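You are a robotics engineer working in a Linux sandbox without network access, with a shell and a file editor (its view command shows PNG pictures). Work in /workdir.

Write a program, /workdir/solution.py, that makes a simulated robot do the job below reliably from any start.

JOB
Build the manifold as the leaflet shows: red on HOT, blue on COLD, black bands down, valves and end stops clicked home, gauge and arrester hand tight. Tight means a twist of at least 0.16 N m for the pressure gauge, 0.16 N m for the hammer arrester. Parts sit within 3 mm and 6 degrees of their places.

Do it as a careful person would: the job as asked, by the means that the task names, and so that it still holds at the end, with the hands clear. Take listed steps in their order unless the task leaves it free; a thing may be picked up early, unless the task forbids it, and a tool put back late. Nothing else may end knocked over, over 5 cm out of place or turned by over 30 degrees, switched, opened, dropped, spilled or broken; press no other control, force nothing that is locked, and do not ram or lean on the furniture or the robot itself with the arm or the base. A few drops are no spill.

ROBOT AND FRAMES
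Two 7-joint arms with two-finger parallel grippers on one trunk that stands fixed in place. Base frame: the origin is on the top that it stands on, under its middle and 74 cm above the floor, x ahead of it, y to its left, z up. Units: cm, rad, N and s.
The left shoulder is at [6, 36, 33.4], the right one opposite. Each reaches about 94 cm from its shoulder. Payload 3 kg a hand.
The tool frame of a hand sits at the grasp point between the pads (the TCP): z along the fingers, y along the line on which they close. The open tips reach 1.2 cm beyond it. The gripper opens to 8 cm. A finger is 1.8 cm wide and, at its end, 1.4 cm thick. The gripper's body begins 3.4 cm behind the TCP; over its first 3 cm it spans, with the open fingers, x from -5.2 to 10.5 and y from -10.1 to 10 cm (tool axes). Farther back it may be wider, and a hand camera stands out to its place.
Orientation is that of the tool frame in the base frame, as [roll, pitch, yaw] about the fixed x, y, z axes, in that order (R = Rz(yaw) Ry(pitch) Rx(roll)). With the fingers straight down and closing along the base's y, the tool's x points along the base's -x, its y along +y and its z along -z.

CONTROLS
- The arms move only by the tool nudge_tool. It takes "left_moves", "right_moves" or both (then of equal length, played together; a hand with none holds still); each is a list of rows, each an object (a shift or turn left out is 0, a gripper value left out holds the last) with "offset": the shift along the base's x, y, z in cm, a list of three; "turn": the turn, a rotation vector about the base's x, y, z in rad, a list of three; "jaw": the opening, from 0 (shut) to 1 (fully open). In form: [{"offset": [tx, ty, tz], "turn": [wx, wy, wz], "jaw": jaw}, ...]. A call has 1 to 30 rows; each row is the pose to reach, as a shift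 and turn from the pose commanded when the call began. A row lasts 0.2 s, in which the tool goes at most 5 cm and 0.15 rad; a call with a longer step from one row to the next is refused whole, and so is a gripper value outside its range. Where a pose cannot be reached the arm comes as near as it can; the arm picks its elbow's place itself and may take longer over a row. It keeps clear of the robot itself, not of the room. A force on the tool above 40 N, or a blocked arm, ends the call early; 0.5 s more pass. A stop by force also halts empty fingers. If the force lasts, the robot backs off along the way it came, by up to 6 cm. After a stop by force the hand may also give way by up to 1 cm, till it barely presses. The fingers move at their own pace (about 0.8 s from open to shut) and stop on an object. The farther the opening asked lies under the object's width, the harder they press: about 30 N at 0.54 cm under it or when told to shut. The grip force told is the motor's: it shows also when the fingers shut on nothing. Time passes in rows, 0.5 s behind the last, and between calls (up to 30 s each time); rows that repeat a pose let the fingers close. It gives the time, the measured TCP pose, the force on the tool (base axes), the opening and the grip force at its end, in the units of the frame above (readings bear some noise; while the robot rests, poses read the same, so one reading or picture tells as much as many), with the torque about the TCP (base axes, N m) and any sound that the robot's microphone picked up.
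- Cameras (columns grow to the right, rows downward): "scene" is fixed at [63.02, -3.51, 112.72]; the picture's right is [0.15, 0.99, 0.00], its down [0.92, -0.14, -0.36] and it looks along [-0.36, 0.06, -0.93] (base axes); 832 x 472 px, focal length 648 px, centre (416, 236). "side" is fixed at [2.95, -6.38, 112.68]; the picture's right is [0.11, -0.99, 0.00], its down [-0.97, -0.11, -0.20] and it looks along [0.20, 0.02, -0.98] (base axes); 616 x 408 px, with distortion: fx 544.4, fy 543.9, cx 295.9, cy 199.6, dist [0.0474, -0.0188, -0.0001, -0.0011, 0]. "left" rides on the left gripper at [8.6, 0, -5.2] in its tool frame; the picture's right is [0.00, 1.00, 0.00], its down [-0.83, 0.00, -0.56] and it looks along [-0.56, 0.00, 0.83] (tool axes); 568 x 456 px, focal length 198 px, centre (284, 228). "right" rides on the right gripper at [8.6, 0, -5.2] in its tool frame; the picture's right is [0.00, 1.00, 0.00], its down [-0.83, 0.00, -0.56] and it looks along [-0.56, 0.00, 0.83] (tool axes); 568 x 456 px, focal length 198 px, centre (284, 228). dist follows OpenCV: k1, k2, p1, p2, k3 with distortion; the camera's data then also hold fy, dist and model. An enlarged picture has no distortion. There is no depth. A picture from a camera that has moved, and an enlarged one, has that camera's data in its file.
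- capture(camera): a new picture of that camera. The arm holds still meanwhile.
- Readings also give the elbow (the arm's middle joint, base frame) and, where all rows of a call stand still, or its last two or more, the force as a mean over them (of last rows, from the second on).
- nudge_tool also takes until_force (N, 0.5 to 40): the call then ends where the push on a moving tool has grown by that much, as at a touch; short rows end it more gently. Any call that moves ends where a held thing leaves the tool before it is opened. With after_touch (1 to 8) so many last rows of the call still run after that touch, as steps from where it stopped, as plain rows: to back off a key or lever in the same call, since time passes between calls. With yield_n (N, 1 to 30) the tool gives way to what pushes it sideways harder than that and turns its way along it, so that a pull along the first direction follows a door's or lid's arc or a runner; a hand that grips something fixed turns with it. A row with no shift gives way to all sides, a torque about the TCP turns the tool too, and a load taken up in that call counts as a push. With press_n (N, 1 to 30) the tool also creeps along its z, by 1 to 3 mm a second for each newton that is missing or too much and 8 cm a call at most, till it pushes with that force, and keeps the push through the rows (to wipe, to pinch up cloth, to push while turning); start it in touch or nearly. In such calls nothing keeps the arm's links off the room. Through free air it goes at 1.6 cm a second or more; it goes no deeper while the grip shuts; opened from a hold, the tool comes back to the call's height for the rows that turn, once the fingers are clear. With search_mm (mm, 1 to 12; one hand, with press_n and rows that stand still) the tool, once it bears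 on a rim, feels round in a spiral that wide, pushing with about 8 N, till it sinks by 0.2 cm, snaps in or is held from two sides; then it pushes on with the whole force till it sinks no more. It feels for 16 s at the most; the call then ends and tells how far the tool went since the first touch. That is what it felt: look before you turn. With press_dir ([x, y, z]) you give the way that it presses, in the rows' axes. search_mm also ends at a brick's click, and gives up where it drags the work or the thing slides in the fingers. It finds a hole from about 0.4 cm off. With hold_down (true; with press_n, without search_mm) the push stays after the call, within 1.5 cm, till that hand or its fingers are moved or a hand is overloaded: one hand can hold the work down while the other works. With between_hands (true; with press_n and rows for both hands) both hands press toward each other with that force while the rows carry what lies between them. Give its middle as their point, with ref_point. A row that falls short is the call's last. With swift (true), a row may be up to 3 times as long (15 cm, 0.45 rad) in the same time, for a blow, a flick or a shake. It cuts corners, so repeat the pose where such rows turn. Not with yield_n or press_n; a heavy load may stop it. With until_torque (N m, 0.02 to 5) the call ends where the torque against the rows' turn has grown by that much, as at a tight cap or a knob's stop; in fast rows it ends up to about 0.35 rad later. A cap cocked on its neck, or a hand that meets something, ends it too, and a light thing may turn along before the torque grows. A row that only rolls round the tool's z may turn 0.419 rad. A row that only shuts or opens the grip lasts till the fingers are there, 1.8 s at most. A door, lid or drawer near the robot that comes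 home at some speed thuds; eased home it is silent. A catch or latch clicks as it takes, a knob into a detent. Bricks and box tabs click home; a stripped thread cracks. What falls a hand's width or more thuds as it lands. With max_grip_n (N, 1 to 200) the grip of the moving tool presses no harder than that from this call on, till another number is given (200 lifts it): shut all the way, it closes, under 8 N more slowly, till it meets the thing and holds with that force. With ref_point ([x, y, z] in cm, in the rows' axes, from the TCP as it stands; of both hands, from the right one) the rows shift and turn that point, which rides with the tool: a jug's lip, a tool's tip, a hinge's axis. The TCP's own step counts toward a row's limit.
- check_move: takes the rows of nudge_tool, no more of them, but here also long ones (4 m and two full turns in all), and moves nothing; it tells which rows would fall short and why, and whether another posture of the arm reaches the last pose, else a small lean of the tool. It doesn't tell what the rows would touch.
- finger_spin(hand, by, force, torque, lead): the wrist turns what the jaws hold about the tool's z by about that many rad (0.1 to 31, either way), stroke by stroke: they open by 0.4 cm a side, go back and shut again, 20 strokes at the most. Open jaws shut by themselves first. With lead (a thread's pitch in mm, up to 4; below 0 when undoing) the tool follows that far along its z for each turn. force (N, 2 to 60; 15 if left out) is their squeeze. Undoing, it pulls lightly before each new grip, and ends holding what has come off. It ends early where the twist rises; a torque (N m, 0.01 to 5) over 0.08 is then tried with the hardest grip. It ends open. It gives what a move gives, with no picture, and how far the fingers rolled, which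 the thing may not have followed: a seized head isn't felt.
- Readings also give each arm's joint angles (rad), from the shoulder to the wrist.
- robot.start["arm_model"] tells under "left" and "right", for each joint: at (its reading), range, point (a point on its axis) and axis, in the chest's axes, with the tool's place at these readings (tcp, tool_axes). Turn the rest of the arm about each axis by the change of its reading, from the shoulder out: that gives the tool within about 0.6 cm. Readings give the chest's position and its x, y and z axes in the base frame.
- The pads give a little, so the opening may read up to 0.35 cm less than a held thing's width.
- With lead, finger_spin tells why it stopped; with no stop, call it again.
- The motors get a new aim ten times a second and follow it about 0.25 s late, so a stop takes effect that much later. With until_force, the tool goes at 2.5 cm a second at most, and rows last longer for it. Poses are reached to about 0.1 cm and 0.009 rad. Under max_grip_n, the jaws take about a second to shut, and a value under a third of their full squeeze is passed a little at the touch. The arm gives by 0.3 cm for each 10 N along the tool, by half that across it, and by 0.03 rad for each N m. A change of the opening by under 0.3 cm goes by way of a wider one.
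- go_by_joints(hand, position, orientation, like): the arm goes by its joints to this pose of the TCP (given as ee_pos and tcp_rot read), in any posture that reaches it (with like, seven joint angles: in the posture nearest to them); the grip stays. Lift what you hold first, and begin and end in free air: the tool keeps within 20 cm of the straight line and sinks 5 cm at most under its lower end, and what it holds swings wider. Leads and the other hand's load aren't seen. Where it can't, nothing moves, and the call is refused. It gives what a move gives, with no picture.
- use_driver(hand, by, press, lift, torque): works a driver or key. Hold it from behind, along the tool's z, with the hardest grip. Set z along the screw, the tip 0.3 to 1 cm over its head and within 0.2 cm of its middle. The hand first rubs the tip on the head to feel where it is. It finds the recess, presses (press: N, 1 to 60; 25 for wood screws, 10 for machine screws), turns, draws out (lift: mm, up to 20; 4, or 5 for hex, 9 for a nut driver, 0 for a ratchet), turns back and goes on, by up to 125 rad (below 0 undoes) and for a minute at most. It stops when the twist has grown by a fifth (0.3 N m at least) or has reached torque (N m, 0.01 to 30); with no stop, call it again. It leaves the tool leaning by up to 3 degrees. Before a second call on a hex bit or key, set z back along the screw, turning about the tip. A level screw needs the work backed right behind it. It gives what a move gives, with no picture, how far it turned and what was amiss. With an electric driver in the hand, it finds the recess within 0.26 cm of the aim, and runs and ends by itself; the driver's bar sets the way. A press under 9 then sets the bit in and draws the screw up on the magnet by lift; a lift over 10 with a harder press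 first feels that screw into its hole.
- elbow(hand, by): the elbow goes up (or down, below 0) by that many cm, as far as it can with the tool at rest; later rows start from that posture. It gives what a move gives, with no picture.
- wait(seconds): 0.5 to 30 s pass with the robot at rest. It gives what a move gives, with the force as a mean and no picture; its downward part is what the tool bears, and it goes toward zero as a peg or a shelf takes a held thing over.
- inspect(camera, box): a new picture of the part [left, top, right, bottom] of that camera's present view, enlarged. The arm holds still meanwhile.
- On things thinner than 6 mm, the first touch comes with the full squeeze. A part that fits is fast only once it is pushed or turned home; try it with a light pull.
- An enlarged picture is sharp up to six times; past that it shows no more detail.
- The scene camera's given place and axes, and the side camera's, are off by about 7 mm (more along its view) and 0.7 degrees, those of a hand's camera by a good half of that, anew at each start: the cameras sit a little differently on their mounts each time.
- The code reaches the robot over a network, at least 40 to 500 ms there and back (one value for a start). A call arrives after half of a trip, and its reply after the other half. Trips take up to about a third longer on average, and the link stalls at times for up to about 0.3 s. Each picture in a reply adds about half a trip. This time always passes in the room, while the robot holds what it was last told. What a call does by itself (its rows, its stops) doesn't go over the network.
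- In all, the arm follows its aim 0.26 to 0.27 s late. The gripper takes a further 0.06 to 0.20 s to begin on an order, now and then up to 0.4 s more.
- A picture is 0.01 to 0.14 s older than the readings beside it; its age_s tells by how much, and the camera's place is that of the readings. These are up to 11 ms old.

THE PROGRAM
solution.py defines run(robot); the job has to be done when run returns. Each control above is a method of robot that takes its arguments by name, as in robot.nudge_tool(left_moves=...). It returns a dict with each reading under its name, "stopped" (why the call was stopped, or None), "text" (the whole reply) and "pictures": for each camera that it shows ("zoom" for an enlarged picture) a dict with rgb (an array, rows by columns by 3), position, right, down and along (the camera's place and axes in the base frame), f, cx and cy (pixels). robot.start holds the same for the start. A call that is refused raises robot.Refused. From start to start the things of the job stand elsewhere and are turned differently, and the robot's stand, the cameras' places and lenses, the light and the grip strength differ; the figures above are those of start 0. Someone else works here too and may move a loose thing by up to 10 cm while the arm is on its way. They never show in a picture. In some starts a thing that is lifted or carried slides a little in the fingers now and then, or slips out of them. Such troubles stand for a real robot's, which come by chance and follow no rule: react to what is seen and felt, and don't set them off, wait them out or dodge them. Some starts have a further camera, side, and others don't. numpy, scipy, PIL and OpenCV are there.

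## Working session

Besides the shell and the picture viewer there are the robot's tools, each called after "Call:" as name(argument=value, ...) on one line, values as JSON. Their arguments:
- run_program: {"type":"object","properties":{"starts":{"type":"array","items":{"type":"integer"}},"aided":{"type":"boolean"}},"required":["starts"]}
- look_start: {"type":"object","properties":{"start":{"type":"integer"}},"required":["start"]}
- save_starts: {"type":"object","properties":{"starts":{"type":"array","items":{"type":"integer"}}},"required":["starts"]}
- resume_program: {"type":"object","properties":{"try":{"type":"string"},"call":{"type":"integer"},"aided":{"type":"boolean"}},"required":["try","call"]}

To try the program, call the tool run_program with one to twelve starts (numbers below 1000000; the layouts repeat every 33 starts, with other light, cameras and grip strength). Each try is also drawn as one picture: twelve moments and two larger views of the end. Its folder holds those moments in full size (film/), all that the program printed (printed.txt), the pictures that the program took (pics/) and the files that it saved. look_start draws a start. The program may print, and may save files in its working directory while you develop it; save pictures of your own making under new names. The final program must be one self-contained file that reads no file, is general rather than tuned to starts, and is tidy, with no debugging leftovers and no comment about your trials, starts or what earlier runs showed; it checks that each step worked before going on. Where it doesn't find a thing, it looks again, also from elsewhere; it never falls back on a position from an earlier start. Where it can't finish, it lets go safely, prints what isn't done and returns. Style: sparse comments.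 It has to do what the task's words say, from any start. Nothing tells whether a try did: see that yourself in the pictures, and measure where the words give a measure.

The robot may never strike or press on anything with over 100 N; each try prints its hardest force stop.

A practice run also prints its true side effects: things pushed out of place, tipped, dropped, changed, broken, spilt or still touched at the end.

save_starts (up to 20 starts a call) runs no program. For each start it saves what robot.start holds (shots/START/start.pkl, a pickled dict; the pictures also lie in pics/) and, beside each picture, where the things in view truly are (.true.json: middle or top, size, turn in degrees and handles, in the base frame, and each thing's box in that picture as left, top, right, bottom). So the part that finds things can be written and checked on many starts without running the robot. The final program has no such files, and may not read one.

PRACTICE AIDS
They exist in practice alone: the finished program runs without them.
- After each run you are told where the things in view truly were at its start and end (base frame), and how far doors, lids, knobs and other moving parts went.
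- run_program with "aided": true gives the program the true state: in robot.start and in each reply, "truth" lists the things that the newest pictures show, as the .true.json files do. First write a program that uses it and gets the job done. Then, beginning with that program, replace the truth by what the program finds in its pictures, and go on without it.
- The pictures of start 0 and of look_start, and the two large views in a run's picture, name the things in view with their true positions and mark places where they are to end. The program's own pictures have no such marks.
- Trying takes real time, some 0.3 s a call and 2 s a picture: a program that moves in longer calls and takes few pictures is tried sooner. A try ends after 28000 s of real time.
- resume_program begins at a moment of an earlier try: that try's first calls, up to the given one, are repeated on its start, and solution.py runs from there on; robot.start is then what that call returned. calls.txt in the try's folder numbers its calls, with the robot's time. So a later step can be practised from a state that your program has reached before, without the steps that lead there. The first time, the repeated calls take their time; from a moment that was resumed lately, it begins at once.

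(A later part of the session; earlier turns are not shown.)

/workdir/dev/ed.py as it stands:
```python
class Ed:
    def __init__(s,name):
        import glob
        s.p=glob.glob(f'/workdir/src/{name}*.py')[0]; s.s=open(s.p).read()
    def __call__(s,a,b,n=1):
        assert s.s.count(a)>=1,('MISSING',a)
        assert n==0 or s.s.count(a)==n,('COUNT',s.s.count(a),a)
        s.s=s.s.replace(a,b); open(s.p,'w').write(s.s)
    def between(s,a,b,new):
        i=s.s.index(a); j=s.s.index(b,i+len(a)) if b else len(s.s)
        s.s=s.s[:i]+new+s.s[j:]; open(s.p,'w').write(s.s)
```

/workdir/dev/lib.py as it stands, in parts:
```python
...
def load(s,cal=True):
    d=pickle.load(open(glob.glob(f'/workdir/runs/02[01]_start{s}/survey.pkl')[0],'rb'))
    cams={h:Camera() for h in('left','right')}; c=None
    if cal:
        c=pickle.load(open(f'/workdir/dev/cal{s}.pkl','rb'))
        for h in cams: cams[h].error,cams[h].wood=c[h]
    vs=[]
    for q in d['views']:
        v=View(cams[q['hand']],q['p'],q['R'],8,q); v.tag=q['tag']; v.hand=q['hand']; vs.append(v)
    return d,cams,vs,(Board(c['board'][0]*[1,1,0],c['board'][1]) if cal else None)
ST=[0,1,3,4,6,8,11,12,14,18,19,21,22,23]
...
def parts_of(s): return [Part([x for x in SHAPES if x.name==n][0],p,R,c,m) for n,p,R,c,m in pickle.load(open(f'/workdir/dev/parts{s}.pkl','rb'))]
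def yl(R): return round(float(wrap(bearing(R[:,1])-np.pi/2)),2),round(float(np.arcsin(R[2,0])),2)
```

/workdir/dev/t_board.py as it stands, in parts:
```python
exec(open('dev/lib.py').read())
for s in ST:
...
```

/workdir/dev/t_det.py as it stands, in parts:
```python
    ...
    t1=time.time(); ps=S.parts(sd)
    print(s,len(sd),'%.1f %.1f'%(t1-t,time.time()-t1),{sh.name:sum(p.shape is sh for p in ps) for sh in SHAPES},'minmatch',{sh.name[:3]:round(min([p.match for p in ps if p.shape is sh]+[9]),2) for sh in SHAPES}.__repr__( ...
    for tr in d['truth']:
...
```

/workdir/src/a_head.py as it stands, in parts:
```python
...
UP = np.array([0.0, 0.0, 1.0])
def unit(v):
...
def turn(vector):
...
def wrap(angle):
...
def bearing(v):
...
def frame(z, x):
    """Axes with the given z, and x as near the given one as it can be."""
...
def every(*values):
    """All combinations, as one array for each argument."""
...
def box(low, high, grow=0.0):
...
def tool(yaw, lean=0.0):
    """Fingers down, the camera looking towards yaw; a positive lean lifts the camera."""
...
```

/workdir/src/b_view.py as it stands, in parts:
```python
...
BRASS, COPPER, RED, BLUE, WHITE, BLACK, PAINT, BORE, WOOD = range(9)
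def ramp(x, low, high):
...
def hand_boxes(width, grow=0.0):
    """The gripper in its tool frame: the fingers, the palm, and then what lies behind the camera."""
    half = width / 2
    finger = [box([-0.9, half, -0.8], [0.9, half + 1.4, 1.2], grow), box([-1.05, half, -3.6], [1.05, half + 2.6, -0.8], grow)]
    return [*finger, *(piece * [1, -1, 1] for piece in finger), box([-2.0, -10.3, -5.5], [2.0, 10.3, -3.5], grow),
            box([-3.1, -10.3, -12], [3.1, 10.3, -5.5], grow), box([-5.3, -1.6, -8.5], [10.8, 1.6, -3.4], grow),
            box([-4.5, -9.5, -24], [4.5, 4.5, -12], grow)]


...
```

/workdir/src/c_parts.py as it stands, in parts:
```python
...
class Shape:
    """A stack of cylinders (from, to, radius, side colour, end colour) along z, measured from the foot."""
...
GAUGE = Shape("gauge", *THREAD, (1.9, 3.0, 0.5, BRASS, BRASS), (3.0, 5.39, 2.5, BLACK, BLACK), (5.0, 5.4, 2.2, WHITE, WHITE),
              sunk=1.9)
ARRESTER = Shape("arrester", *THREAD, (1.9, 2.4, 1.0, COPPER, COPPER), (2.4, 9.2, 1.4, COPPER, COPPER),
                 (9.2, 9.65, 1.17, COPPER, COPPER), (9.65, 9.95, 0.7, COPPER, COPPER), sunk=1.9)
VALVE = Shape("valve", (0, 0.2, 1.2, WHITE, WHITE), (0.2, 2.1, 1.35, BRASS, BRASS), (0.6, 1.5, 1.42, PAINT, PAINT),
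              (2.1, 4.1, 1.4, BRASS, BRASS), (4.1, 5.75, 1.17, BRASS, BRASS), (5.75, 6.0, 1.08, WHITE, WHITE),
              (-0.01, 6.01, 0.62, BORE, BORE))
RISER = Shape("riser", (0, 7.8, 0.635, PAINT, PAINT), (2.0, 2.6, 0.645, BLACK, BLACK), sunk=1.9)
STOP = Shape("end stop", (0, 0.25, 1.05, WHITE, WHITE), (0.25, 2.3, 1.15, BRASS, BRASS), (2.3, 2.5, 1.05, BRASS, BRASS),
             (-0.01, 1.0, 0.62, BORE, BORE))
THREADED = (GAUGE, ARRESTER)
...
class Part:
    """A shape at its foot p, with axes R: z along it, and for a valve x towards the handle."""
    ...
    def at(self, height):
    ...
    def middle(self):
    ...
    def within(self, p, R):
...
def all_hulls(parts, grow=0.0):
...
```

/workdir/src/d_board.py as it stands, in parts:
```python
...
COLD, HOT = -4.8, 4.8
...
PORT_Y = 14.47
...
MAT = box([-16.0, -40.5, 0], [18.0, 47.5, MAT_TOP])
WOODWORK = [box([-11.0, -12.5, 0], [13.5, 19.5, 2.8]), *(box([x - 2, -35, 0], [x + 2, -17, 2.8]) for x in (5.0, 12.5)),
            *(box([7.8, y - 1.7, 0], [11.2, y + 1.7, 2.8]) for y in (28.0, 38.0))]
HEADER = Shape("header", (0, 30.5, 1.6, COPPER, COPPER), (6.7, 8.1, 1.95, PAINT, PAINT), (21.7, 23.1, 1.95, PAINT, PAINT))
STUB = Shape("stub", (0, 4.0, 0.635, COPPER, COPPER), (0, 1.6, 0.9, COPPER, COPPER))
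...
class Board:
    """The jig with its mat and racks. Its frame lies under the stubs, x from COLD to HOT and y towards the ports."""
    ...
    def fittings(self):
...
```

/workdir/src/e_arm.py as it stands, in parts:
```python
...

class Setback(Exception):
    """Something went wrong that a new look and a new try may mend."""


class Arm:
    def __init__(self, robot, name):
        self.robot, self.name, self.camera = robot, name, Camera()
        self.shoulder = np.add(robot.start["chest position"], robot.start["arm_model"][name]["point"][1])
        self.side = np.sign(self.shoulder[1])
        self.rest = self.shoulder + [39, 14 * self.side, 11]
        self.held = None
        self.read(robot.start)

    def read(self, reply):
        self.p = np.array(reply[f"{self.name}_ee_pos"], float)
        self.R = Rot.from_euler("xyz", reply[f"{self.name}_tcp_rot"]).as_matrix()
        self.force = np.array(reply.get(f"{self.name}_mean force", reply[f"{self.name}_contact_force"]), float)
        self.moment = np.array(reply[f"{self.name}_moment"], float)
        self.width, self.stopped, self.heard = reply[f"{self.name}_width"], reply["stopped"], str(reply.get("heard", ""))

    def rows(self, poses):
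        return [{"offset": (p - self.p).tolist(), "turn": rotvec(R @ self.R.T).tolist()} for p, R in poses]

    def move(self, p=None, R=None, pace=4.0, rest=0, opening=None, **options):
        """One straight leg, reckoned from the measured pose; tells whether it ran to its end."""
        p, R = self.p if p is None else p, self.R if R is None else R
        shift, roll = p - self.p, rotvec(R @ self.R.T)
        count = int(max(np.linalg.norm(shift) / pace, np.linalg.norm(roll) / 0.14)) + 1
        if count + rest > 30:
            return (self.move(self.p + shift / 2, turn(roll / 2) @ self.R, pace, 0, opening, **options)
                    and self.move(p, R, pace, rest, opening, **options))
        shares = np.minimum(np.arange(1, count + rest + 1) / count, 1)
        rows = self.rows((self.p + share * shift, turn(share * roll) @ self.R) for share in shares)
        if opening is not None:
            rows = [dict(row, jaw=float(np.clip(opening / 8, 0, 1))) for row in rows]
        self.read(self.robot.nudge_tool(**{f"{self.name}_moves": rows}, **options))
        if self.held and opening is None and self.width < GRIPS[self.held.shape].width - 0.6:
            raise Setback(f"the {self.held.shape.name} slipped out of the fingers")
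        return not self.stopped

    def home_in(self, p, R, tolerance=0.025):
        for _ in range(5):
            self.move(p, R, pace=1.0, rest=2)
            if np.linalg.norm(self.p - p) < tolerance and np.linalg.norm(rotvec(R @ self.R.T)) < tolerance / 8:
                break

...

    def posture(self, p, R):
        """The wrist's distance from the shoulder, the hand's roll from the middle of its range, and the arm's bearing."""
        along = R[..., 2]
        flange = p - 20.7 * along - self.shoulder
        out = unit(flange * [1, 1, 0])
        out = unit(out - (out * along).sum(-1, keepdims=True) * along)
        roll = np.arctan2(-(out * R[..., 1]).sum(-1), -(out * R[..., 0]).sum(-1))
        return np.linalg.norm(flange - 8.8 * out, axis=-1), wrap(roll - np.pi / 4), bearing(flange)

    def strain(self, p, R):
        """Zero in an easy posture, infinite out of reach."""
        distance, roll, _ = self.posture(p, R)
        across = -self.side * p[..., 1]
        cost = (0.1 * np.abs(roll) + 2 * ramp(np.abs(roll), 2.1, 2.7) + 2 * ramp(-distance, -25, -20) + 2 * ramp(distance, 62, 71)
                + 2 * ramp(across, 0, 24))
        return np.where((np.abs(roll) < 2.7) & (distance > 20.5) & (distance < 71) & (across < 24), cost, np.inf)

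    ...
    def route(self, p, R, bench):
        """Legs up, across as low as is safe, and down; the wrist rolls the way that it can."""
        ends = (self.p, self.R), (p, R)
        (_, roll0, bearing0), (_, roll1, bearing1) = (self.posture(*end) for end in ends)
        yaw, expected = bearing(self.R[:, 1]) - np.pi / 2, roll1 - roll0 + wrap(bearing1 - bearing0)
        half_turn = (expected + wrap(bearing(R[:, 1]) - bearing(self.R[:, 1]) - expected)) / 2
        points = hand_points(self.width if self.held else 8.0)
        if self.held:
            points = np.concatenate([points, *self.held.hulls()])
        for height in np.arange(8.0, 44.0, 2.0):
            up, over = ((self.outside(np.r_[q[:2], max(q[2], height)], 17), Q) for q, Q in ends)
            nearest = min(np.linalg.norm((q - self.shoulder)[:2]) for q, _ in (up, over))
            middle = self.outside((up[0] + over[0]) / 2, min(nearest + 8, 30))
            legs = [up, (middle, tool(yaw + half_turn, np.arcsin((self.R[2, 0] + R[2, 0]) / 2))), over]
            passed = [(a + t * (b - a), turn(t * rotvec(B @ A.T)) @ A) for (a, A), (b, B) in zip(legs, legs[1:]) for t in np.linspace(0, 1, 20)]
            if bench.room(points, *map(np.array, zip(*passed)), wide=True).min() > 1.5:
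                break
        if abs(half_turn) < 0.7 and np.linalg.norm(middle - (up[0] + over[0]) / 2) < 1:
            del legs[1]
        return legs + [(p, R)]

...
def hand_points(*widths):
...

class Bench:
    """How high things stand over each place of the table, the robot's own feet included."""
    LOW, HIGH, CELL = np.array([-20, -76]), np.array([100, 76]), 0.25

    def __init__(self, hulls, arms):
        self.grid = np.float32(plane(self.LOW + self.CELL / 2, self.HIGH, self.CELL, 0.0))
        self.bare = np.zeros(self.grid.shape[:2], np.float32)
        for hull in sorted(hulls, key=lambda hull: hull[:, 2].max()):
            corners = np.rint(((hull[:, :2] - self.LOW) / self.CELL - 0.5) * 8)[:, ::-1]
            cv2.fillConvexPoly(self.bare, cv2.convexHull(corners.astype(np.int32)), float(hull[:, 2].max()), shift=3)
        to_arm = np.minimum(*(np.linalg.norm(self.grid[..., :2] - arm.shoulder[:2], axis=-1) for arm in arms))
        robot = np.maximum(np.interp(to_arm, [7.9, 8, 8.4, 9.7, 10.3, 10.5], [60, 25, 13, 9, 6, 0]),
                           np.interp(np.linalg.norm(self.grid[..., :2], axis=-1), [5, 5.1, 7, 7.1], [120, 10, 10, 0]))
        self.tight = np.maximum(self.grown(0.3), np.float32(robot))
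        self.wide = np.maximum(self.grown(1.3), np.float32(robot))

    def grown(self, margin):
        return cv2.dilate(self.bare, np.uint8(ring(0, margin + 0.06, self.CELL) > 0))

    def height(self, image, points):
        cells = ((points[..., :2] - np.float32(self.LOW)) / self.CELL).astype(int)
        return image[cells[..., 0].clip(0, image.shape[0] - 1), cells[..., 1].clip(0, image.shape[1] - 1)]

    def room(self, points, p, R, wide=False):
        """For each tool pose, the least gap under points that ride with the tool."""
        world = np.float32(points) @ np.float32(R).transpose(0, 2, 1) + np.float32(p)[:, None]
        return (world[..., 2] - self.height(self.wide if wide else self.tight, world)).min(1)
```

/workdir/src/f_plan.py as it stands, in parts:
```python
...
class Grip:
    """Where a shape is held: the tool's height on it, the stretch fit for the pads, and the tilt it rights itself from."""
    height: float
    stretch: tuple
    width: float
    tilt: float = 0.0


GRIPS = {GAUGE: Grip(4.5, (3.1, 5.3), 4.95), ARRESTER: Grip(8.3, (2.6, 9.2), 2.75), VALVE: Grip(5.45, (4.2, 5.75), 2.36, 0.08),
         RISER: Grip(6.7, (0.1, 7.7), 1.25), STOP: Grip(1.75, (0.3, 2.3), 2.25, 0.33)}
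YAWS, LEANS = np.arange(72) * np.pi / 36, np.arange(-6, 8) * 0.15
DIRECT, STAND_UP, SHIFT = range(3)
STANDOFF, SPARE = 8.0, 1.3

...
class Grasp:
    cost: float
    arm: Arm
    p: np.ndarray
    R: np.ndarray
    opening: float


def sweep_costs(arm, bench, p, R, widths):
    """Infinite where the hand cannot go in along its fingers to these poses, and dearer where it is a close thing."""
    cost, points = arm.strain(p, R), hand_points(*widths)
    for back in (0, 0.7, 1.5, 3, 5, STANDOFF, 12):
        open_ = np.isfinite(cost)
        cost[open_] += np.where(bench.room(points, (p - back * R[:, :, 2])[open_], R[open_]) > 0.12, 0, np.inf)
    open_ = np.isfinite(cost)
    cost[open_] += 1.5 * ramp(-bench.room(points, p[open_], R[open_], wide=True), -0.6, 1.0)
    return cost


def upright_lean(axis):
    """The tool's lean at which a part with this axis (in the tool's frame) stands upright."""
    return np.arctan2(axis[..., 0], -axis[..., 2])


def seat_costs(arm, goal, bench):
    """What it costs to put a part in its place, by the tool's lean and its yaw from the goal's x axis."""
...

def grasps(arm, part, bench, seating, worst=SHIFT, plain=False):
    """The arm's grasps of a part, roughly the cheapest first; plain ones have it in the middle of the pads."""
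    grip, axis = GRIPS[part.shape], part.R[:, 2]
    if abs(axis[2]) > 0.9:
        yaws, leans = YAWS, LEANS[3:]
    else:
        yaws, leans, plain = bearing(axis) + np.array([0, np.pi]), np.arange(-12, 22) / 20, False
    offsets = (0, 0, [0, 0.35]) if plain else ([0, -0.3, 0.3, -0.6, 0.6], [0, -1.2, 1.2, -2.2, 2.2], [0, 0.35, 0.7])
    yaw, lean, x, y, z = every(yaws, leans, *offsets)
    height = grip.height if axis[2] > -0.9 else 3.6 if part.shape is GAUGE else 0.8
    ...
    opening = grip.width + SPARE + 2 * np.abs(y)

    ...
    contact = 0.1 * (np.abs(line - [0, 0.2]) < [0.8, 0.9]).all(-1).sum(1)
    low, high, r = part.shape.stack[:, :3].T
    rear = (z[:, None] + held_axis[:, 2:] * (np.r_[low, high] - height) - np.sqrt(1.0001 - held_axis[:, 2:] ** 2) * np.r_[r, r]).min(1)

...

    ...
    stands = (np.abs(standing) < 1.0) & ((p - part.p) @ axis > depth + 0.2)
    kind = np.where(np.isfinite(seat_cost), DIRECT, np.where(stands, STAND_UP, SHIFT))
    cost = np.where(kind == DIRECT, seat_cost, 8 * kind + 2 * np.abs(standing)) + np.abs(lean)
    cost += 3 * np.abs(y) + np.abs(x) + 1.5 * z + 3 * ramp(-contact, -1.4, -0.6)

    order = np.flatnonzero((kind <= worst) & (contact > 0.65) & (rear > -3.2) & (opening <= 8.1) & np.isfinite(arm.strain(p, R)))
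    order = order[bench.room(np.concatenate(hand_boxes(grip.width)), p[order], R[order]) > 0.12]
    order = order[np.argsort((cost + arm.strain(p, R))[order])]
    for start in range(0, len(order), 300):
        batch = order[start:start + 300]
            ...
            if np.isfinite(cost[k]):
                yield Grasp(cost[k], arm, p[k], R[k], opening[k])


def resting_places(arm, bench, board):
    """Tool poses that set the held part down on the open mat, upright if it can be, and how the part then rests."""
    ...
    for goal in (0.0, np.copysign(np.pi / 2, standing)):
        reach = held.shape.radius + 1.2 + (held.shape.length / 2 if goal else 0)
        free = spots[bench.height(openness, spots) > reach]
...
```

```bash
cd /workdir; grep -v "^fine" runs/015_start2/printed.txt | cut -c1-330 | head -42; grep -n "snap" runs/01[46]_start2/printed.txt | head; awk 'NR>=48' runs/014_start2/printed.txt | cut -c1-150 | grep -v "^fine" | head -60
```

```text
grip 7.9 [48.99, 23.54, 5.44] [3.133, -0.002, -3.141] F [-0.11, 0.12, 0.1] M [0.0, -0.01, -0.02] w 4.79 32.1 {}
lift 11.0 [48.99, 23.67, 22.1] [3.142, -0.003, -3.141] F [-0.56, 0.0, 0.17] M [0.0, 0.04, 0.02] w 4.79 32.1 {}
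   ! stopped stopped in row 9 (left hand): the force on the tool changed by as much as was asked; the commanded pose now lies on the row's line, as far along as the tool got
touch 19.4 [32.6, 12.89, 12.23] [-3.138, 0.005, 3.137] F [-0.6, -0.1, -1.9] M [0.02, -0.01, 0.0] w 4.79 32.5 {}
spin 39.9 [32.61, 12.92, 12.17] [3.136, 0.0, -0.002] F [0.14, -0.13, -0.07] M [0.01, 0.02, 0.02] w 7.3 0.1 {'fingers rolled': 6.283, 'strokes': 3}
spin 71.1 [32.55, 12.91, 11.99] [3.14, 0.007, -0.002] F [-0.09, 0.07, -0.17] M [0.0, 0.01, -0.04] w 7.3 0.1 {'fingers rolled': 6.283, 'strokes': 3}
spin 102.4 [32.43, 12.83, 11.8] [-3.14, 0.014, 0.003] F [0.66, 0.19, -0.05] M [-0.02, 0.01, 0.02] w 7.3 0.0 {'fingers rolled': 6.283, 'strokes': 3}
spin 133.8 [32.54, 12.91, 11.7] [-3.133, 0.012, -0.003] F [-0.14, 0.07, -0.02] M [-0.01, 0.01, -0.01] w 7.3 0.0 {'fingers rolled': 6.283, 'strokes': 3}
   ! stopped the twist at the wrist rose to the torque asked for
spin 160.8 [32.59, 13.0, 11.6] [-3.136, -0.016, 1.7] F [-0.04, 0.24, -0.09] M [0.0, 0.0, -0.01] w 7.25 0.0 {'fingers rolled': 2.251, 'strokes': 3}
clock: 160.8
left_ee_pos: [32.59, 13.0, 11.6]
left_tcp_rot: [-3.136, -0.016, 1.7]
left_contact_force: [-0.6, 0.1, 0.1]
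left_mean force: [-0.04, 0.24, -0.09]
left_moment: [0.0, 0.0, -0.01]
left_width: 7.25
left_grasp_force: 0.0
left_joint angles: [0.483, -0.086, 0.244, 2.869, 0.04, 0.37, -0.752]
left_elbow: [9.51, 31.56, 65.9]
right_ee_pos: [47.22, -44.91, 35.52]
right_tcp_rot: [-3.141, 0.0, -3.142]
right_contact_force: [-0.5, 0.0, 0.0]
right_mean force: [-0.01, -0.1, 0.14]
right_moment: [0.01, -0.01, 0.02]
right_width: 8.01
right_grasp_force: 0.1
right_joint angles: [-0.215, -0.401, 0.002, 2.428, 0.0, 1.115, -0.215]
right_elbow: [1.66, -35.07, 65.82]
chest position: [0.01, -0.01, 33.39]
chest axes: [[1.0, 0.0, 0.0], [0.0, 1.0, 0.0], [0.0, 0.0, 1.0]]
fingers rolled: 2.251
strokes: 3
stopped: the twist at the wrist rose to the torque asked for
grip 162.9 [32.59, 13.0, 11.6] [-3.136, -0.016, 1.7] F [-0.04, 0.01, 0.11] M [-0.02, 0.02, -0.02] w 4.97 31.7 {}
   ! stopped stopped in row 2 (left hand): the torque grew by the amount asked; the commanded pose is now the measured one
twist 163.9 [32.59, 13.0, 11.6] [-3.136, -0.016, 1.686] F [0.9, -0.2, 0.3] M [0.0, -0.03, -0.25] w 4.97 31.8 {}
grip 179.1 [50.56, 35.57, 9.16] [-3.14, -0.007, -3.139] F [-0.08, 0.01, 0.01] M [0.01, 0.03, -0.01] w 2.69 32.3 {}
lift 182.1 [50.76, 35.57, 21.96] [-3.14, 0.005, 3.137] F [-0.05, -0.26, -0.42] M [0.01, 0.03, 0.02] w 2.69 31.4 {}
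   ! stopped stopped in row 6 (left hand): the force on the tool changed by as much as was asked; the commanded pose now lies on the row's line, as far along as the tool got
touch 194.1 [42.29, 12.87, 16.43] [3.138, -0.007, -3.14] F [-0.8, 0.3, 0.1] M [0.04, -0.03, 0.02] w 2.69 32.3 {}
spin 214.6 [42.03, 12.97, 16.38] [-3.138, -0.003, 0.004] F [-0.32, 0.18, 0.1] M [0.02, -0.03, 0.01] w 4.2 0.0 {'fingers rolled': 6.283, 'strokes': 3}
runs/014_start2/printed.txt:96:   ! heard snap
runs/014_start2/printed.txt:97:11 155.7 [42.35, -1.44, 19.6] [3.136, 0.0, -3.142] F [-0.32, 0.81, 4.51] M [0.07, -0.02, -0.01] w 2.25 31.7 {'heard': 'snap'}
runs/016_start2/printed.txt:16:   ! heard snap
runs/016_start2/printed.txt:17:12 40.0 [32.77, -1.48, 13.13] [-3.142, 0.004, -3.138] F [1.5, -0.6, 12.76] M [-0.01, -0.05, -0.01] w 2.39 32.2 {'heard': 'snap'}
grip 73.4 [42.49, -27.52, 7.61] [-3.135, 0.0, 3.141] F [0.06, -0.02, -0.06] M [0.0, -0.03, 0.0] w 1.2 31.7 {}
lift 76.5 [42.71, -27.86, 22.97] [3.138, -0.004, -3.142] F [-0.48, -0.49, 0.32] M [0.02, 0.01, -0.02] w 1.2 32.2 {}
0 83.4 [42.27, -1.46, 20.66] [-3.138, 0.005, -3.138] F [0.03, -0.06, 0.28] M [-0.03, 0.03, 0.04] w 1.2 32.0 {}
1 84.7 [42.17, -1.35, 20.47] [-3.138, 0.005, -3.138] F [0.07, 0.15, -0.26] M [0.03, -0.01, 0.0] w 1.2 32.0 {}
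2 85.9 [42.19, -1.35, 20.35] [-3.138, 0.005, -3.138] F [-0.38, 0.14, 0.02] M [0.02, -0.02, 0.01] w 1.2 32.1 {}
3 87.2 [42.17, -1.42, 20.08] [-3.138, 0.005, -3.138] F [0.37, -0.22, -0.4] M [0.02, -0.04, 0.03] w 1.2 31.9 {}
4 88.5 [42.17, -1.44, 19.81] [-3.138, 0.005, -3.138] F [-0.06, -0.06, -0.01] M [0.02, 0.0, -0.01] w 1.2 31.9 {}
5 89.8 [42.18, -1.43, 19.7] [-3.138, 0.005, -3.138] F [0.03, -0.04, 0.05] M [0.01, 0.0, 0.02] w 1.2 32.4 {}
6 91.1 [42.18, -1.34, 19.56] [-3.136, 0.005, -3.138] F [-0.15, 0.19, -0.24] M [-0.01, 0.01, 0.0] w 1.2 32.1 {}
7 92.3 [42.27, -1.36, 19.34] [3.138, 0.005, -3.138] F [-0.27, -0.17, 0.0] M [-0.06, 0.03, 0.0] w 1.2 31.8 {}
8 93.6 [42.17, -1.33, 19.2] [3.138, 0.005, -3.138] F [-0.14, 0.07, 0.01] M [-0.02, 0.02, -0.01] w 1.2 32.2 {}
9 94.9 [42.28, -1.33, 18.96] [3.138, 0.005, -3.138] F [-0.33, -0.24, 0.1] M [-0.03, 0.01, -0.03] w 1.2 32.3 {}
10 96.2 [42.26, -1.3, 18.74] [3.138, 0.005, -3.138] F [-0.23, -0.41, -0.07] M [-0.02, 0.03, 0.01] w 1.2 31.7 {}
11 97.4 [42.27, -1.35, 18.56] [3.14, 0.005, -3.138] F [-0.39, -0.65, 1.17] M [-0.07, 0.02, 0.0] w 1.2 32.4 {}
12 98.7 [42.24, -1.35, 18.53] [3.14, 0.009, -3.138] F [0.11, -1.74, 6.78] M [-0.1, 0.01, 0.0] w 1.2 32.3 {}
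13 100.0 [42.24, -1.33, 18.52] [3.137, 0.009, -3.138] F [-0.85, -1.73, 11.82] M [-0.06, 0.02, -0.02] w 1.2 32.0 {}
14 101.3 [42.22, -1.32, 18.52] [3.137, 0.012, -3.138] F [-0.32, -1.56, 14.91] M [-0.09, 0.0, -0.02] w 1.2 31.7 {}
15 102.5 [42.27, -1.34, 18.51] [3.135, 0.01, -3.138] F [-1.65, -0.54, 18.04] M [-0.07, 0.08, 0.0] w 1.2 32.7 {}
16 103.8 [42.25, -1.26, 18.49] [3.138, 0.012, -3.138] F [-1.23, -2.66, 22.9] M [-0.22, 0.06, 0.0] w 1.2 32.1 {}
17 105.1 [42.23, -1.27, 18.48] [3.136, 0.016, -3.14] F [-0.75, -2.05, 26.63] M [-0.16, -0.04, -0.03] w 1.2 32.2 {}
18 106.3 [42.35, -1.26, 18.41] [3.136, 0.016, -3.138] F [-1.09, -1.7, 28.11] M [-0.18, 0.05, 0.01] w 1.2 32.1 {}
19 107.6 [42.31, -1.34, 18.07] [3.133, 0.018, -3.138] F [0.07, -0.88, 25.64] M [-0.05, 0.02, -0.03] w 1.2 31.9 {}
20 108.9 [42.3, -1.32, 17.85] [3.133, 0.018, -3.138] F [-0.53, -0.75, 27.36] M [-0.11, 0.02, 0.0] w 1.2 32.3 {}
21 110.2 [42.4, -1.36, 17.79] [3.133, 0.016, -3.138] F [-0.92, -0.29, 28.69] M [-0.06, 0.03, -0.03] w 1.2 32.4 {}
22 111.5 [42.42, -1.41, 17.49] [3.131, 0.018, -3.14] F [0.0, -0.38, 26.84] M [-0.06, -0.01, -0.02] w 1.2 32.7 {}
23 112.7 [42.42, -1.41, 17.38] [3.13, 0.017, -3.14] F [-0.05, 0.14, 28.36] M [-0.01, -0.01, -0.02] w 1.2 32.3 {}
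open 114.9 [42.44, -1.43, 17.41] [3.131, 0.017, -3.14] F [-0.09, -0.05, 0.25] M [-0.01, -0.02, 0.03] w 3.2 0.0 {}
  T blue riser pipe [50.0, -27.5, 4.8] -90.0 0 [0.9, 8.7]
  T blue riser pipe [50.0, -20.5, 4.8] -90.0 0 [0.9, 8.7]
  T blue riser pipe [42.4, -1.4, 15.8] -90.0 0 [11.9, 19.7]
grip 127.3 [27.5, -20.47, 2.65] [3.136, -0.002, 3.14] F [-0.03, -0.05, -0.16] M [-0.02, 0.0, 0.04] w 2.25 31.8 {}
lift 130.6 [27.69, -20.83, 24.98] [3.14, -0.002, 3.141] F [-0.52, -0.21, 0.45] M [0.01, 0.03, -0.01] w 2.25 31.6 {}
0 141.6 [42.31, -1.49, 21.54] [3.14, -0.002, -3.142] F [-0.02, -0.12, -0.16] M [0.0, 0.0, 0.03] w 2.25 31.5 {}
1 142.8 [42.29, -1.57, 21.36] [3.14, -0.002, -3.142] F [-0.05, -0.34, -0.45] M [-0.02, 0.02, 0.0] w 2.25 31.9 {}
2 144.1 [42.28, -1.57, 21.16] [3.14, -0.002, -3.142] F [0.18, 0.09, -0.32] M [0.02, 0.0, -0.01] w 2.25 32.5 {}
3 145.4 [42.3, -1.47, 21.01] [3.14, -0.002, -3.142] F [-0.03, -0.31, -0.39] M [-0.02, 0.02, 0.0] w 2.25 32.1 {}
4 146.6 [42.34, -1.48, 20.76] [3.14, -0.002, -3.142] F [-0.07, 0.11, -0.53] M [0.01, 0.01, 0.01] w 2.25 32.1 {}
5 147.9 [42.33, -1.46, 20.57] [3.14, -0.002, -3.142] F [-0.07, 0.0, -0.53] M [0.0, 0.01, 0.0] w 2.25 31.8 {}
6 149.2 [42.34, -1.48, 20.45] [3.14, -0.002, -3.142] F [0.03, -0.09, -0.47] M [-0.01, 0.01, 0.0] w 2.25 31.7 {}
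7 150.5 [42.34, -1.41, 20.25] [3.14, -0.002, -3.142] F [0.02, 0.1, -0.31] M [-0.01, -0.01, 0.0] w 2.25 32.1 {}
8 151.8 [42.23, -1.39, 20.02] [3.14, -0.002, -3.142] F [0.13, -0.24, -0.47] M [0.0, -0.02, 0.02] w 2.25 32.3 {}
9 153.0 [42.21, -1.41, 19.8] [3.14, -0.002, -3.142] F [0.14, -0.06, -0.48] M [0.01, 0.01, 0.02] w 2.25 32.1 {}
10 154.5 [42.31, -1.42, 19.71] [3.14, -0.002, -3.142] F [0.01, 0.51, 0.61] M [0.02, 0.01, -0.01] w 2.25 31.9 {}
   ! heard snap
11 155.7 [42.35, -1.44, 19.6] [3.136, 0.0, -3.142] F [-0.32, 0.81, 4.51] M [0.07, -0.02, -0.01] w 2.25 31.7 {'heard': 'snap'}
12 157.0 [42.3, -1.43, 19.6] [3.138, 0.002, -3.142] F [0.38, 0.04, 4.87] M [-0.02, -0.03, 0.02] w 2.25 32.1 {}
13 158.3 [42.4, -1.46, 19.57] [3.136, -0.002, -3.142] F [-1.4, 0.25, 12.41] M [0.03, 0.05, -0.01] w 2.25 32.0 {}
14 159.5 [42.4, -1.43, 19.56] [3.136, 0.0, -3.142] F [-1.07, 0.0, 17.41] M [0.01, 0.09, 0.02] w 2.25 31.7 {}
15 160.8 [42.45, -1.44, 19.55] [3.135, 0.002, 3.141] F [-1.16, 0.11, 22.34] M [0.03, 0.08, 0.01] w 2.25 31.7 {}
16 162.1 [42.58, -1.37, 19.51] [3.136, 0.003, -3.142] F [-1.05, -0.42, 26.74] M [-0.03, 0.08, 0.01] w 2.25 32.3 {}
17 163.3 [42.44, -1.41, 19.08] [3.138, 0.005, -3.142] F [-0.51, -0.74, 21.98] M [-0.04, 0.05, 0.03] w 2.25 32.0 {}
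18 164.6 [42.45, -1.43, 19.08] [3.136, 0.005, -3.142] F [-0.49, -0.03, 24.72] M [-0.01, 0.02, 0.02] w 2.25 31.8 {}
19 165.9 [42.49, -1.37, 19.07] [3.138, 0.005, -3.142] F [-1.21, -1.16, 30.22] M [-0.07, 0.11, -0.02] w 2.25 31.9 {}
20 167.2 [42.48, -1.38, 19.07] [3.136, 0.007, 3.142] F [-0.82, -0.78, 34.02] M [-0.04, 0.06, 0.06] w 2.25 31.8 {}
open 169.7 [42.48, -1.4, 19.14] [3.138, 0.007, 3.142] F [0.02, 0.0, 0.29] M [-0.02, 0.0, 0.02] w 4.01 0.0 {}
  T red riser pipe [50.0, -34.5, 4.8] -90.0 0 [0.9, 8.7]
  T blue riser pipe [50.0, -27.5, 4.8] -90.0 0 [0.9, 8.7]
  T blue riser pipe [50.0, -20.5, 4.8] -90.0 0 [0.9, 8.7]
  T red riser pipe [42.5, -34.5, 4.8] -90.0 0 [0.9, 8.7]
  T blue riser pipe [42.4, -1.4, 15.7] -90.0 0 [11.8, 19.7]
```

```bash
cd /workdir; cat > /tmp/e1.py <<'E'
exec(open('/workdir/dev/ed.py').read())
e=Ed('e_')
e.between('    def read(self, reply):','    def rows(','''    def read(self, reply):
        self.p = np.array(reply[f"{self.name}_ee_pos"], float)
        self.R = Rot.from_euler("xyz", reply[f"{self.name}_tcp_rot"]).as_matrix()
        self.force = np.array(reply.get(f"{self.name}_mean force", reply[f"{self.name}_contact_force"]), float)
        self.moment = np.array(reply[f"{self.name}_moment"], float)
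        self.width, self.stopped = reply[f"{self.name}_width"], str(reply.get("stopped") or "")
        self.heard += str(reply.get("heard", ""))

''')
e('        self.held = None\n','        self.held, self.heard = None, ""\n')
e('''        if self.held and opening is None and self.width < GRIPS[self.held.shape].width - 0.6:
            raise Setback(f"the {self.held.shape.name} slipped out of the fingers")
''','''        if self.held and (self.width < GRIPS[self.held.shape].width - 0.6 or "left the tool" in self.stopped):
            raise Setback(f"the {self.held.shape.name} slipped out of the fingers")
''')
e('tolerance=0.025','tolerance=0.04')
e('for _ in range(5):\n            self.move(p, R, pace=1.0, rest=2)','for _ in range(6):\n            self.move(p, R, pace=1.0, rest=2)')
e('tolerance / 8','tolerance / 5')
e.between('    def posture(','    def strain(','''    def wrist(self, p, R):
        """Where the wrist joint lies, and the way from it to the hand's axis."""
        along = R[..., 2]
        out = unit((p - 20.7 * along - self.shoulder) * [1, 1, 0])
        out = unit(out - (out * along).sum(-1, keepdims=True) * along)
        return p - 20.7 * along - 8.8 * out, out

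    def posture(self, p, R):
        """The wrist's distance from the shoulder, the hand's roll from the middle of its range, and the arm's bearing."""
        centre, out = self.wrist(p, R)
        roll = np.arctan2(-(out * R[..., 1]).sum(-1), -(out * R[..., 0]).sum(-1))
        return np.linalg.norm(centre - self.shoulder, axis=-1), wrap(roll - np.pi / 4), bearing(centre - self.shoulder)

    def wrist_room(self, bench, p, R):
        centre, out = self.wrist(p, R)
        return bench.room(WRIST, centre, frame(R[:, :, 2], out), wide=True)

    def margin(self, points, p, R):
        """For each tool pose, how far points that ride with the tool stay from the zone kept free round the arm's foot."""
        margins, near = np.full(len(p), 9.0), np.linalg.norm((p - self.shoulder)[:, :2], axis=1) < 28
        x, y, z = np.moveaxis(ride(points, p[near] - self.shoulder * [1, 1, 0], R[near]), -1, 0)
        margins[near] = (np.hypot(x, y) - np.interp(z, *FOOT)).min(1)
        return margins

''')
e('''            if bench.room(points, *map(np.array, zip(*passed)), wide=True).min() > 1.5:
                break
''','''            passed = [np.array(poses) for poses in zip(*passed)]
            if min(bench.room(points, *passed, wide=True).min(), self.wrist_room(bench, *passed).min()) > 1.5 and self.margin(points, *passed).min() > 0.3:
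                break
''')
e('''class Setback(''','''FOOT = [3.3, 4.3, 6, 9, 13, 25], [8.7, 9.7, 10.3, 9.7, 8.3, 8.0]
WRIST = np.array([[r * np.cos(a), y, r * np.sin(a)] for y, r in zip(range(-12, 13, 3), [4, 5] + [5.6] * 5 + [5, 4]) for a in np.arange(12) * np.pi / 6])


class Setback(''')
e.between('class Bench:','    def grown(','''def ride(points, p, R):
    return np.float32(points) @ np.float32(R).transpose(0, 2, 1) + np.float32(p)[:, None]


class Bench:
    """How high things stand over each place of the table."""
    LOW, CELL, SIZE = np.array([-20, -76]), 0.25, (480, 608)

    def __init__(self, hulls):
        self.bare = np.zeros(self.SIZE, np.float32)
        for hull in sorted(hulls, key=lambda hull: hull[:, 2].max()):
            corners = np.rint(((hull[:, :2] - self.LOW) / self.CELL - 0.5) * 8)[:, ::-1]
            cv2.fillConvexPoly(self.bare, cv2.convexHull(corners.astype(np.int32)), float(hull[:, 2].max()), shift=3)
        self.tight, self.wide = self.grown(0.3), self.grown(1.3)

''')
e("        world = np.float32(points) @ np.float32(R).transpose(0, 2, 1) + np.float32(p)[:, None]\n","        world = ride(points, p, R)\n")
e=Ed('b_')
e('[-4.5, -9.5, -24]','[-4.5, -4.5, -26]')
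e('''grow), box([-5.3, -1.6, -8.5], [10.8, 1.6, -3.4], grow),
            box([-4.5, -4.5, -26]''','''grow), box([-5.3, -1.6, -8.5], [10.8, 1.6, -3.4], grow),
            box([-4.0, -9.5, -17], [4.0, -4.5, -12], grow), box([-4.5, -4.5, -26]''')

e=Ed('f_')
e.between('def sweep_costs(','def upright_lean(','''def sweep_costs(arm, bench, p, R, widths):
    """Infinite where the hand cannot go in along its fingers to these poses, and dearer where it is a close thing."""
    cost, points = arm.strain(p, R), hand_points(*widths)
    for back in (0, 0.7, 1.5, 3, 5, STANDOFF, 12):
        free = np.isfinite(cost)
        there = (p - back * R[:, :, 2])[free], R[free]
        cost[free] += np.where(np.minimum(bench.room(points, *there), arm.wrist_room(bench, *there)) > 0.12, 0, np.inf)
    free = np.isfinite(cost)
    margin = arm.margin(points, p[free], R[free])
    cost[free] += 1.5 * ramp(-bench.room(points, p[free], R[free], wide=True), -0.6, 1.0)
    cost[free] += np.where(margin > -0.4, 8 * ramp(-margin, -0.3, 0.4), np.inf)
    return cost


''')
e.between('def grasps(','    low, high, r = part','''def pad_contact(grip, foot, axis):
    """How long a stretch of the part lies between the pads, from its foot and axis in the tool's frame."""
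    line = foot[..., None, ::2] + axis[..., None, ::2] * np.arange(*grip.stretch, 0.1)[:, None]
    return 0.1 * (np.abs(line - [0, 0.2]) < [0.8, 0.9]).all(-1).sum(-1)


def hand_choices(arm, part, plain):
    """Yaws and leans of the tool, and shifts of the part from the middle of the pads, that are worth a try."""
    axis, out = part.R[:, 2], (part.p - arm.shoulder) * [1, 1, 0]
    if abs(axis[2]) < 0.9:
        shifts = (0, 0, [0, 0.35, 0.7]) if plain else ([0, -0.3, 0.3, -0.6, 0.6], [0, -0.6, 0.6, -1.2, 1.2, -2.2, 2.2], [0, 0.35, 0.7, 1.0])
        return every(bearing(axis) + np.add.outer([0, np.pi], 0 if plain else [0, -0.2, 0.2]), np.arange(-12, 22) / 20, *shifts)
    if plain:
        return every(YAWS, LEANS[3:], 0, 0, [0, 0.35])
    if np.linalg.norm(out) < 14:
        return every(bearing(out) + np.arange(-7, 8) / 8, np.arange(17, 27) / 25, np.arange(-4, 4) / 4, np.arange(-4, 5) * 0.55, np.arange(6) / 4)
    return every(YAWS, LEANS[3:], [0, -0.5, 0.5], [0, -1.2, 1.2, -2.2, 2.2], [0, 0.35, 0.7])


def grasps(arm, part, bench, seating, plain=True, worst=SHIFT):
    """The arm's grasps of a part, roughly the cheapest first."""
    grip, axis = GRIPS[part.shape], part.R[:, 2]
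    if not np.isfinite(arm.strain(part.p + UP * 10, tool(YAWS[::6]))).any() and arm.side * part.p[1] < 0:
        return
    yaw, lean, x, y, z = hand_choices(arm, part, plain)
    R, centre = tool(yaw, lean), np.stack([x, y, z], -1)
    held_axis = axis @ R
    if axis[2] < -0.9:
        grip = replace(grip, height=3.6 if part.shape is GAUGE else 0.8)
    height = np.maximum(grip.height, grip.shoulder + 1.2 * np.abs(held_axis[:, 2]) + 0.9 * np.abs(held_axis[:, 0]))[:, None]
    p = part.p + axis * height - np.einsum("nij,nj->ni", R, centre)
    opening = grip.width + SPARE + 2 * np.abs(y)
    contact = pad_contact(grip, centre - held_axis * height, held_axis)
''')
e('''    tilt: float = 0.0
''','''    tilt: float = 0.0
    shoulder: float = -9.0
''')
e('VALVE: Grip(5.45, (4.2, 5.75), 2.36, 0.08)','VALVE: Grip(5.4, (4.2, 5.75), 2.36, 0.08, 4.15)')
e('''    """Where a shape is held: the tool's height on it, the stretch fit for the pads, and the tilt it rights itself from."""''',
'''    """How a shape is held: the tool's height on it, the stretch fit for the pads, its width there,
    the tilt that it rights itself from, and the height of a shoulder that the pads must stay over."""''')
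e("kind = np.where(np.isfinite(seat_cost), DIRECT,","kind = np.where(np.isfinite(seat_cost) & (contact > FIRM + 0.1), DIRECT,")
e("+ 3 * ramp(-contact, -1.4, -0.6)","+ 4 * ramp(-contact, -1.4, -0.3) + 15 * np.abs(held_axis[:, 1])")
e("(contact > 0.65)","(contact > 0.35)")
e("STANDOFF, SPARE = 8.0, 1.3","STANDOFF, SPARE, FIRM = 8.0, 1.3, 0.65")
e('''    order = order[bench.room(np.concatenate(hand_boxes(grip.width)), p[order], R[order]) > 0.12]
    order = order[np.argsort((cost + arm.strain(p, R))[order])]
''','''    corners = np.concatenate(hand_boxes(grip.width))
    order = order[(bench.room(corners, p[order], R[order]) > 0.12) & (arm.margin(corners, p[order], R[order]) > -0.4)]
    order = order[np.argsort(cost[order] + arm.strain(p[order], R[order]) + 8 * ramp(-arm.margin(corners, p[order], R[order]), -0.3, 0.4))]
''')
e("yield Grasp(cost[k], arm, p[k], R[k], opening[k])","yield Grasp(cost[k], arm, part, p[k], R[k], opening[k])")
e("    arm: Arm\n","    arm: Arm\n    part: Part\n")
e("reach = held.shape.radius + 1.2 + (held.shape.length / 2 if goal else 0)","reach = np.hypot(held.shape.radius, held.shape.length / 2 * bool(goal)) + 0.8")
e=Ed('d_')
e('''HEADER = Shape(''','''BEYOND = [box([-45, 49, 0], [45, 90, 6]), box([-45, 51.5, 0], [45, 90, 10])]
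HEADER = Shape(''')
e=Ed('e_')
e('''WRIST = np''','''TRUNK = [box([-5, -5, 0], [5, 5, 120]), box([-7, -7, 0], [7, 7, 10])]
WRIST = np''')
E
python3 /tmp/e1.py; cat > dev/t_plan.py <<'E'
exec(open('dev/lib.py').read())
arms=[Arm(FakeRobot,h) for h in('left','right')]
FT={GAUGE:7.1,ARRESTER:7.1,VALVE:7.68,RISER:11.85,STOP:17.85}
for s in [int(a) for a in sys.argv[1:]] or ST:
    c=pickle.load(open(f'/workdir/dev/cal{s}.pkl','rb')); b=Board(c['board'][0]*[1,1,0],0); ps=[p for p in parts_of(s) if p.p[1]>-44]
    for p in ps:
        if p.upright: p.p[2]=min((0,.9,2.8),key=lambda l:abs(l-p.p[2]-.2))
    fixed=TRUNK+[b.at(MAT)]+[b.at(w) for w in WOODWORK+BEYOND]+all_hulls(b.fittings())+[b.at(box([19.8+.5*(t-1)-.3,-19,0],[50,28,t])) for t in range(1,26)]
    seats=[(GAUGE,None,COLD,PORT_Y),(ARRESTER,None,HOT,PORT_Y)]+[(sh,c,x,y) for sh in(VALVE,RISER,STOP) for c,x in((RED,HOT),(BLUE,COLD)) for y in(7,0,-7)]
    placed=[]; t0=time.time(); line=''
    for sh,col,x,y in seats:
        goal=Part(sh,b.at([x,y,FT[sh]]),turn(UP*np.pi)); t=time.time()
        cand=[p for p in ps if p.shape is sh and p.colour in(None,col)]
        if not cand: print('  no',sh.name); continue
        B0=Bench(fixed+all_hulls(ps+[q for q in placed if np.linalg.norm((q.p-goal.p)[:2])>2])); sc={a:seat_costs(a,goal,B0) for a in arms}
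        p=cand[0]; ps.remove(p); B=Bench(fixed+all_hulls(ps+placed))
        for n in range(3):
            g=[next(grasps(a,p,B,sc[a]),None) for a in arms]
            if min([x.cost for x in g if x]+[99])>6: g+=[next(grasps(a,p,B,sc[a],False),None) for a in arms]
            g=min([x for x in g if x],key=lambda x:x.cost,default=None)
            if g is None or g.cost>5: print('  ',s,p.shape.name,p.middle.round(1),'' if p.upright else p.R[:,2].round(1),g and (g.arm.name,round(float(g.cost),1),yl(g.R),p.within(g.p,g.R).at(GRIPS[p.shape].height).round(1),g.arm.margin(hand_points(g.opening),g.p[None],g.R[None])),'%.1f'%(time.time()-t))
            if g is None: break
            line+=' %s%.2f'%(g.arm.name[0],yl(g.R)[1])
            h=p.within(g.p,g.R); lu=upright_lean(h.R[:,2])
            if g.cost<8 or (abs(lu)<.9 and sh not in THREADED and sh is not VALVE and pad_contact(GRIPS[sh],h.p,h.R[:,2])>FIRM): break
            g.arm.held=h; h.p[1]=0; g.arm.p=g.p; n=0; g2=None
            for pp,RR,q in resting_places(g.arm,B,b):
                n+=1; g2=next(grasps(g.arm,q,B,sc[g.arm],True,DIRECT if q.upright else STAND_UP),None)
                if g2: break
            g.arm.held=None
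            print('      ->',n,g2 and (q.middle.round(1),yl(RR),q.R[:,2].round(1),'then',round(g2.cost,1),yl(g2.R)),'%.1f'%(time.time()-t))
            if not g2: break
            p=q
        placed.append(goal)
    print(s,line.replace('0.00','0').replace('0.','.'),'%.0f s'%(time.time()-t0))
E
timeout 550 python3 dev/t_plan.py 2>&1 | sed 's/array//g; s/np.float64//g' | cut -c1-190
```

```text
  no arrester
   0 end stop [ 17.3 -36.8   2.1]  ('right', 11.0, (-0.07, 0.96), ([-0.5, -0. ,  0.7]), ([-0.036])) 7.6
      -> 1 (([ 18.5, -40. ,   2.1]), (-1.05, 0.96), ([0., 0., 1.]), 'then', (3.3), (-0.87, 0.9)) 8.5
0  l0 l.75 l.45 l.30 l.60 l.75 l.30 r0 r0 r.15 r0 r0 r0 r0 r.45 r.96 r.90 l.15 r.45 r.45 39 s
  no arrester
1  l0 l.75 l.15 l.15 l.60 l.60 l.30 r0 r0 r.15 r0 r0 r0 r.45 r0 l.15 l.15 r0 r.60 14 s
   3 gauge [46.5 32.1  3.3] [-0.  1.  0.] ('left', 20.5, (1.59, 0.35), ([-0.3,  0. , -0. ]), ([9.])) 0.8
      -> 0 None 0.9
   3 end stop [ 19.5 -32.4   0.9] [1. 0. 0.] ('right', 19.9, (-0.16, 0.7), ([-0.6, -1.2,  0.7]), ([0.135])) 0.6
3  l.35 l0 l0 l.45 l.15 l.60 l.45 l.15 r0 r0 r0 r0 r0 r0 r.30 r0 r.60 r0 r.70 r0 16 s
   4 end stop [ 18.5 -23.2   1. ] [ 1. -0.  0.] ('right', 8.3, (-0.01, 0.65), ([-0.6,  0. ,  0.3]), ([3.161])) 1.7
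      -> 1 (([ 25.5, -24. ,   2. ]), (-0.26, 0.66), ([ 1. , -0.3,  0. ]), 'then', (8.0), (-0.26, 0.65)) 3.2
   4 end stop [ 25.5 -24.    2. ] [ 1.  -0.3  0. ] ('right', 7.0, (-0.26, 0.8), ([-0.6,  0. ,  0.3]), ([8.146])) 4.1
4  l0 l0 l.15 l.75 l.15 l.60 l.75 l0 r0 r0 r0 r0 r0 r0 r.65 r.80 r.45 r.30 l0 r0 r-.15 20 s
   6 end stop [ 13.9 -17.3   1.2] [ 1. -0.  0.] ('right', 23.9, (0.16, 0.5), ([-0.6, -0. ,  0.4]), ([2.541])) 3.5
      -> 2 (([ 24.5, -38. ,   2. ]), (-0.32, 0.52), ([ 0.9, -0.5, -0. ]), 'then', (6.3), (2.62, -0.5)) 4.2
   6 end stop [ 24.5 -38.    2. ] [ 0.9 -0.5 -0. ] ('right', 6.0, (-0.52, 0.8), ([-0.3, -0. ,  0.3]), ([5.393])) 4.5
6  l0 l0 l.75 l.30 l.45 l.60 l.60 l.45 r0 r0 r.15 r0 r0 r0 r.75 r.50 r.80 r.30 r.30 r0 r.60 18 s
   8 end stop [ 18.5 -30.7   1.2]  ('right', 5.6, (-0.35, 0.76), ([-0.3,  0. ,  0.5]), ([0.343])) 10.1
8  l0 l0 l.15 l.60 l.30 l.45 l.45 l0 r0 r0 r0 r0 r0 r0 l.30 r.15 r.45 r0 r.15 r.76 26 s
   11 end stop [ 40.9 -21.6   1.9] [-0.2  0.8  0.5] None 3.3
11  l0 l0 l.45 l.75 l.15 l.60 l.75 l.45 r0 r0 r.15 r0 r0 r0 l.15 r.90 r.30 r.60 r.60 18 s
   12 gauge [51.5 20.   2.8] [0.9 0.  0.3] ('left', 19.8, (0.02, 0.2), ([ 0., -0.,  0.]), ([9.])) 1.2
      -> 2 None 1.3
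   12 end stop [ 38.9 -32.5   2.8] [0.7 0.6 0.3] None 0.9
12  l.20 l0 l.60 l0 l.15 l.30 l.60 l.15 r0 r0 r0 r0 r0 r0 r.88 r.30 r0 r.45 r.15 23 s
   14 valve [29.8 44.4  3.9]  ('left', 9.2, (-1.4, 0.6), ([ 0.4, -1.2,  0.2]), ([5.942])) 1.0
      -> 1 (([25.5, 38. ,  3.9]), (0.0, 0.6), ([ 0., -0.,  1.]), 'then', (2.4), (-0.09, 0.6)) 5.2
   14 end stop [54.5 -5.   2.1]  None 7.6
14  l0 l0 l.60 l0 l0 l.60 l.60 l.45 l.15 r0 r0 r0 r0 r0 r0 r.75 r.45 r.15 r.45 r.60 27 s
   18 arrester [56.1 38.   1.3] [ 1. -0. -0.] None 2.9
   18 end stop [49.6 -5.9  2.1]  None 4.2
   18 end stop [ 14.2 -21.6   1.1] [ 1.   0.  -0.1] ('left', 22.0, (0.04, 0.05), ([-0.6, -0. ,  0.3]), ([9.])) 2.9
      -> 12 (([32.5, 28. ,  2. ]), (1.57, -0.03), ([ 0.,  1., -0.]), 'then', (9.1), (1.57, 0.65)) 3.8
   18 end stop [32.5 28.   2. ] [ 0.  1. -0.] ('left', 8.3, (1.57, 0.7), ([-0.6, -0. ,  0.3]), ([5.966])) 4.1
18  l0 l.75 l.45 l.30 l.60 l.75 l.45 r0 r0 r.15 r0 r0 r0 r0 r.75 r.45 r.60 l.05 l.70 24 s
   19 valve [22.5 33.3  3.9]  ('left', 5.9, (-1.13, 0.75), ([-0.2, -0. ,  0.2]), ([1.772])) 0.6
19  l0 l0 l.30 l.45 l.75 l.60 l.75 l.45 r0 r0 r.15 r0 r0 r0 r.15 r.60 r.75 l0 r.90 r0 14 s
   21 end stop [ 17.1 -37.2   1.2]  ('right', 20.9, (0.52, 0.8), ([-0.5,  2.2,  0.7]), ([-0.283])) 6.0
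21  l0 l0 l.15 l.60 l0 l.15 l.45 l0 r0 r0 r0 r0 r0 r0 r.30 r-.15 l.15 r.80 r0 r.60 21 s
   22 end stop [ 49.  -13.1   2.1]  ('right', 7.5, (0.26, -0.3), ([0. , 1.2, 0.3]), ([9.])) 4.9
   22 end stop [ 13.5 -16.9   1.1] [ 1.   0.1 -0. ] ('right', 21.2, (0.05, 0.5), ([-0.6, -0. ,  0.3]), ([1.744])) 1.4
      -> 1 (([ 26.5, -36. ,   2. ]), (0.0, 0.5), ([ 1., -0., -0.]), 'then', (8.0), (0.0, 0.65)) 5.7
   22 end stop [ 26.5 -36.    2. ] [ 1. -0. -0.] ('right', 7.3, (0.0, 0.65), ([-0.6,  0. ,  0.4]), ([5.537])) 6.1
22  l0 l0 l.60 l.45 l.15 l.45 l.45 l.45 r0 r0 r.15 r0 r0 r0 r0 r.60 r-.30 r.50 r.65 r.75 r.30 25 s
   23 valve [27.1 34.3  3.9]  ('left', 5.4, (-0.61, 0.6), ([-0.1, -0. ,  0.2]), ([6.238])) 1.2
   23 end stop [ 16.9 -35.8   1.2]  ('right', 28.6, (0.64, 0.8), ([-0.3,  2.2,  1. ]), ([-0.229])) 5.5
      -> 1 (([ 23.5, -43. ,   2.1]), (0.52, 0.8), ([ 0., -0.,  1.]), 'then', (2.3), (-0.35, 0.6)) 6.8
23  l0 l0 l.15 l.15 l.60 l.15 l.60 l0 r0 r0 r0 r0 r0 r0 r0 r.80 r.60 r.75 r.15 r.45 r0 26 s
```

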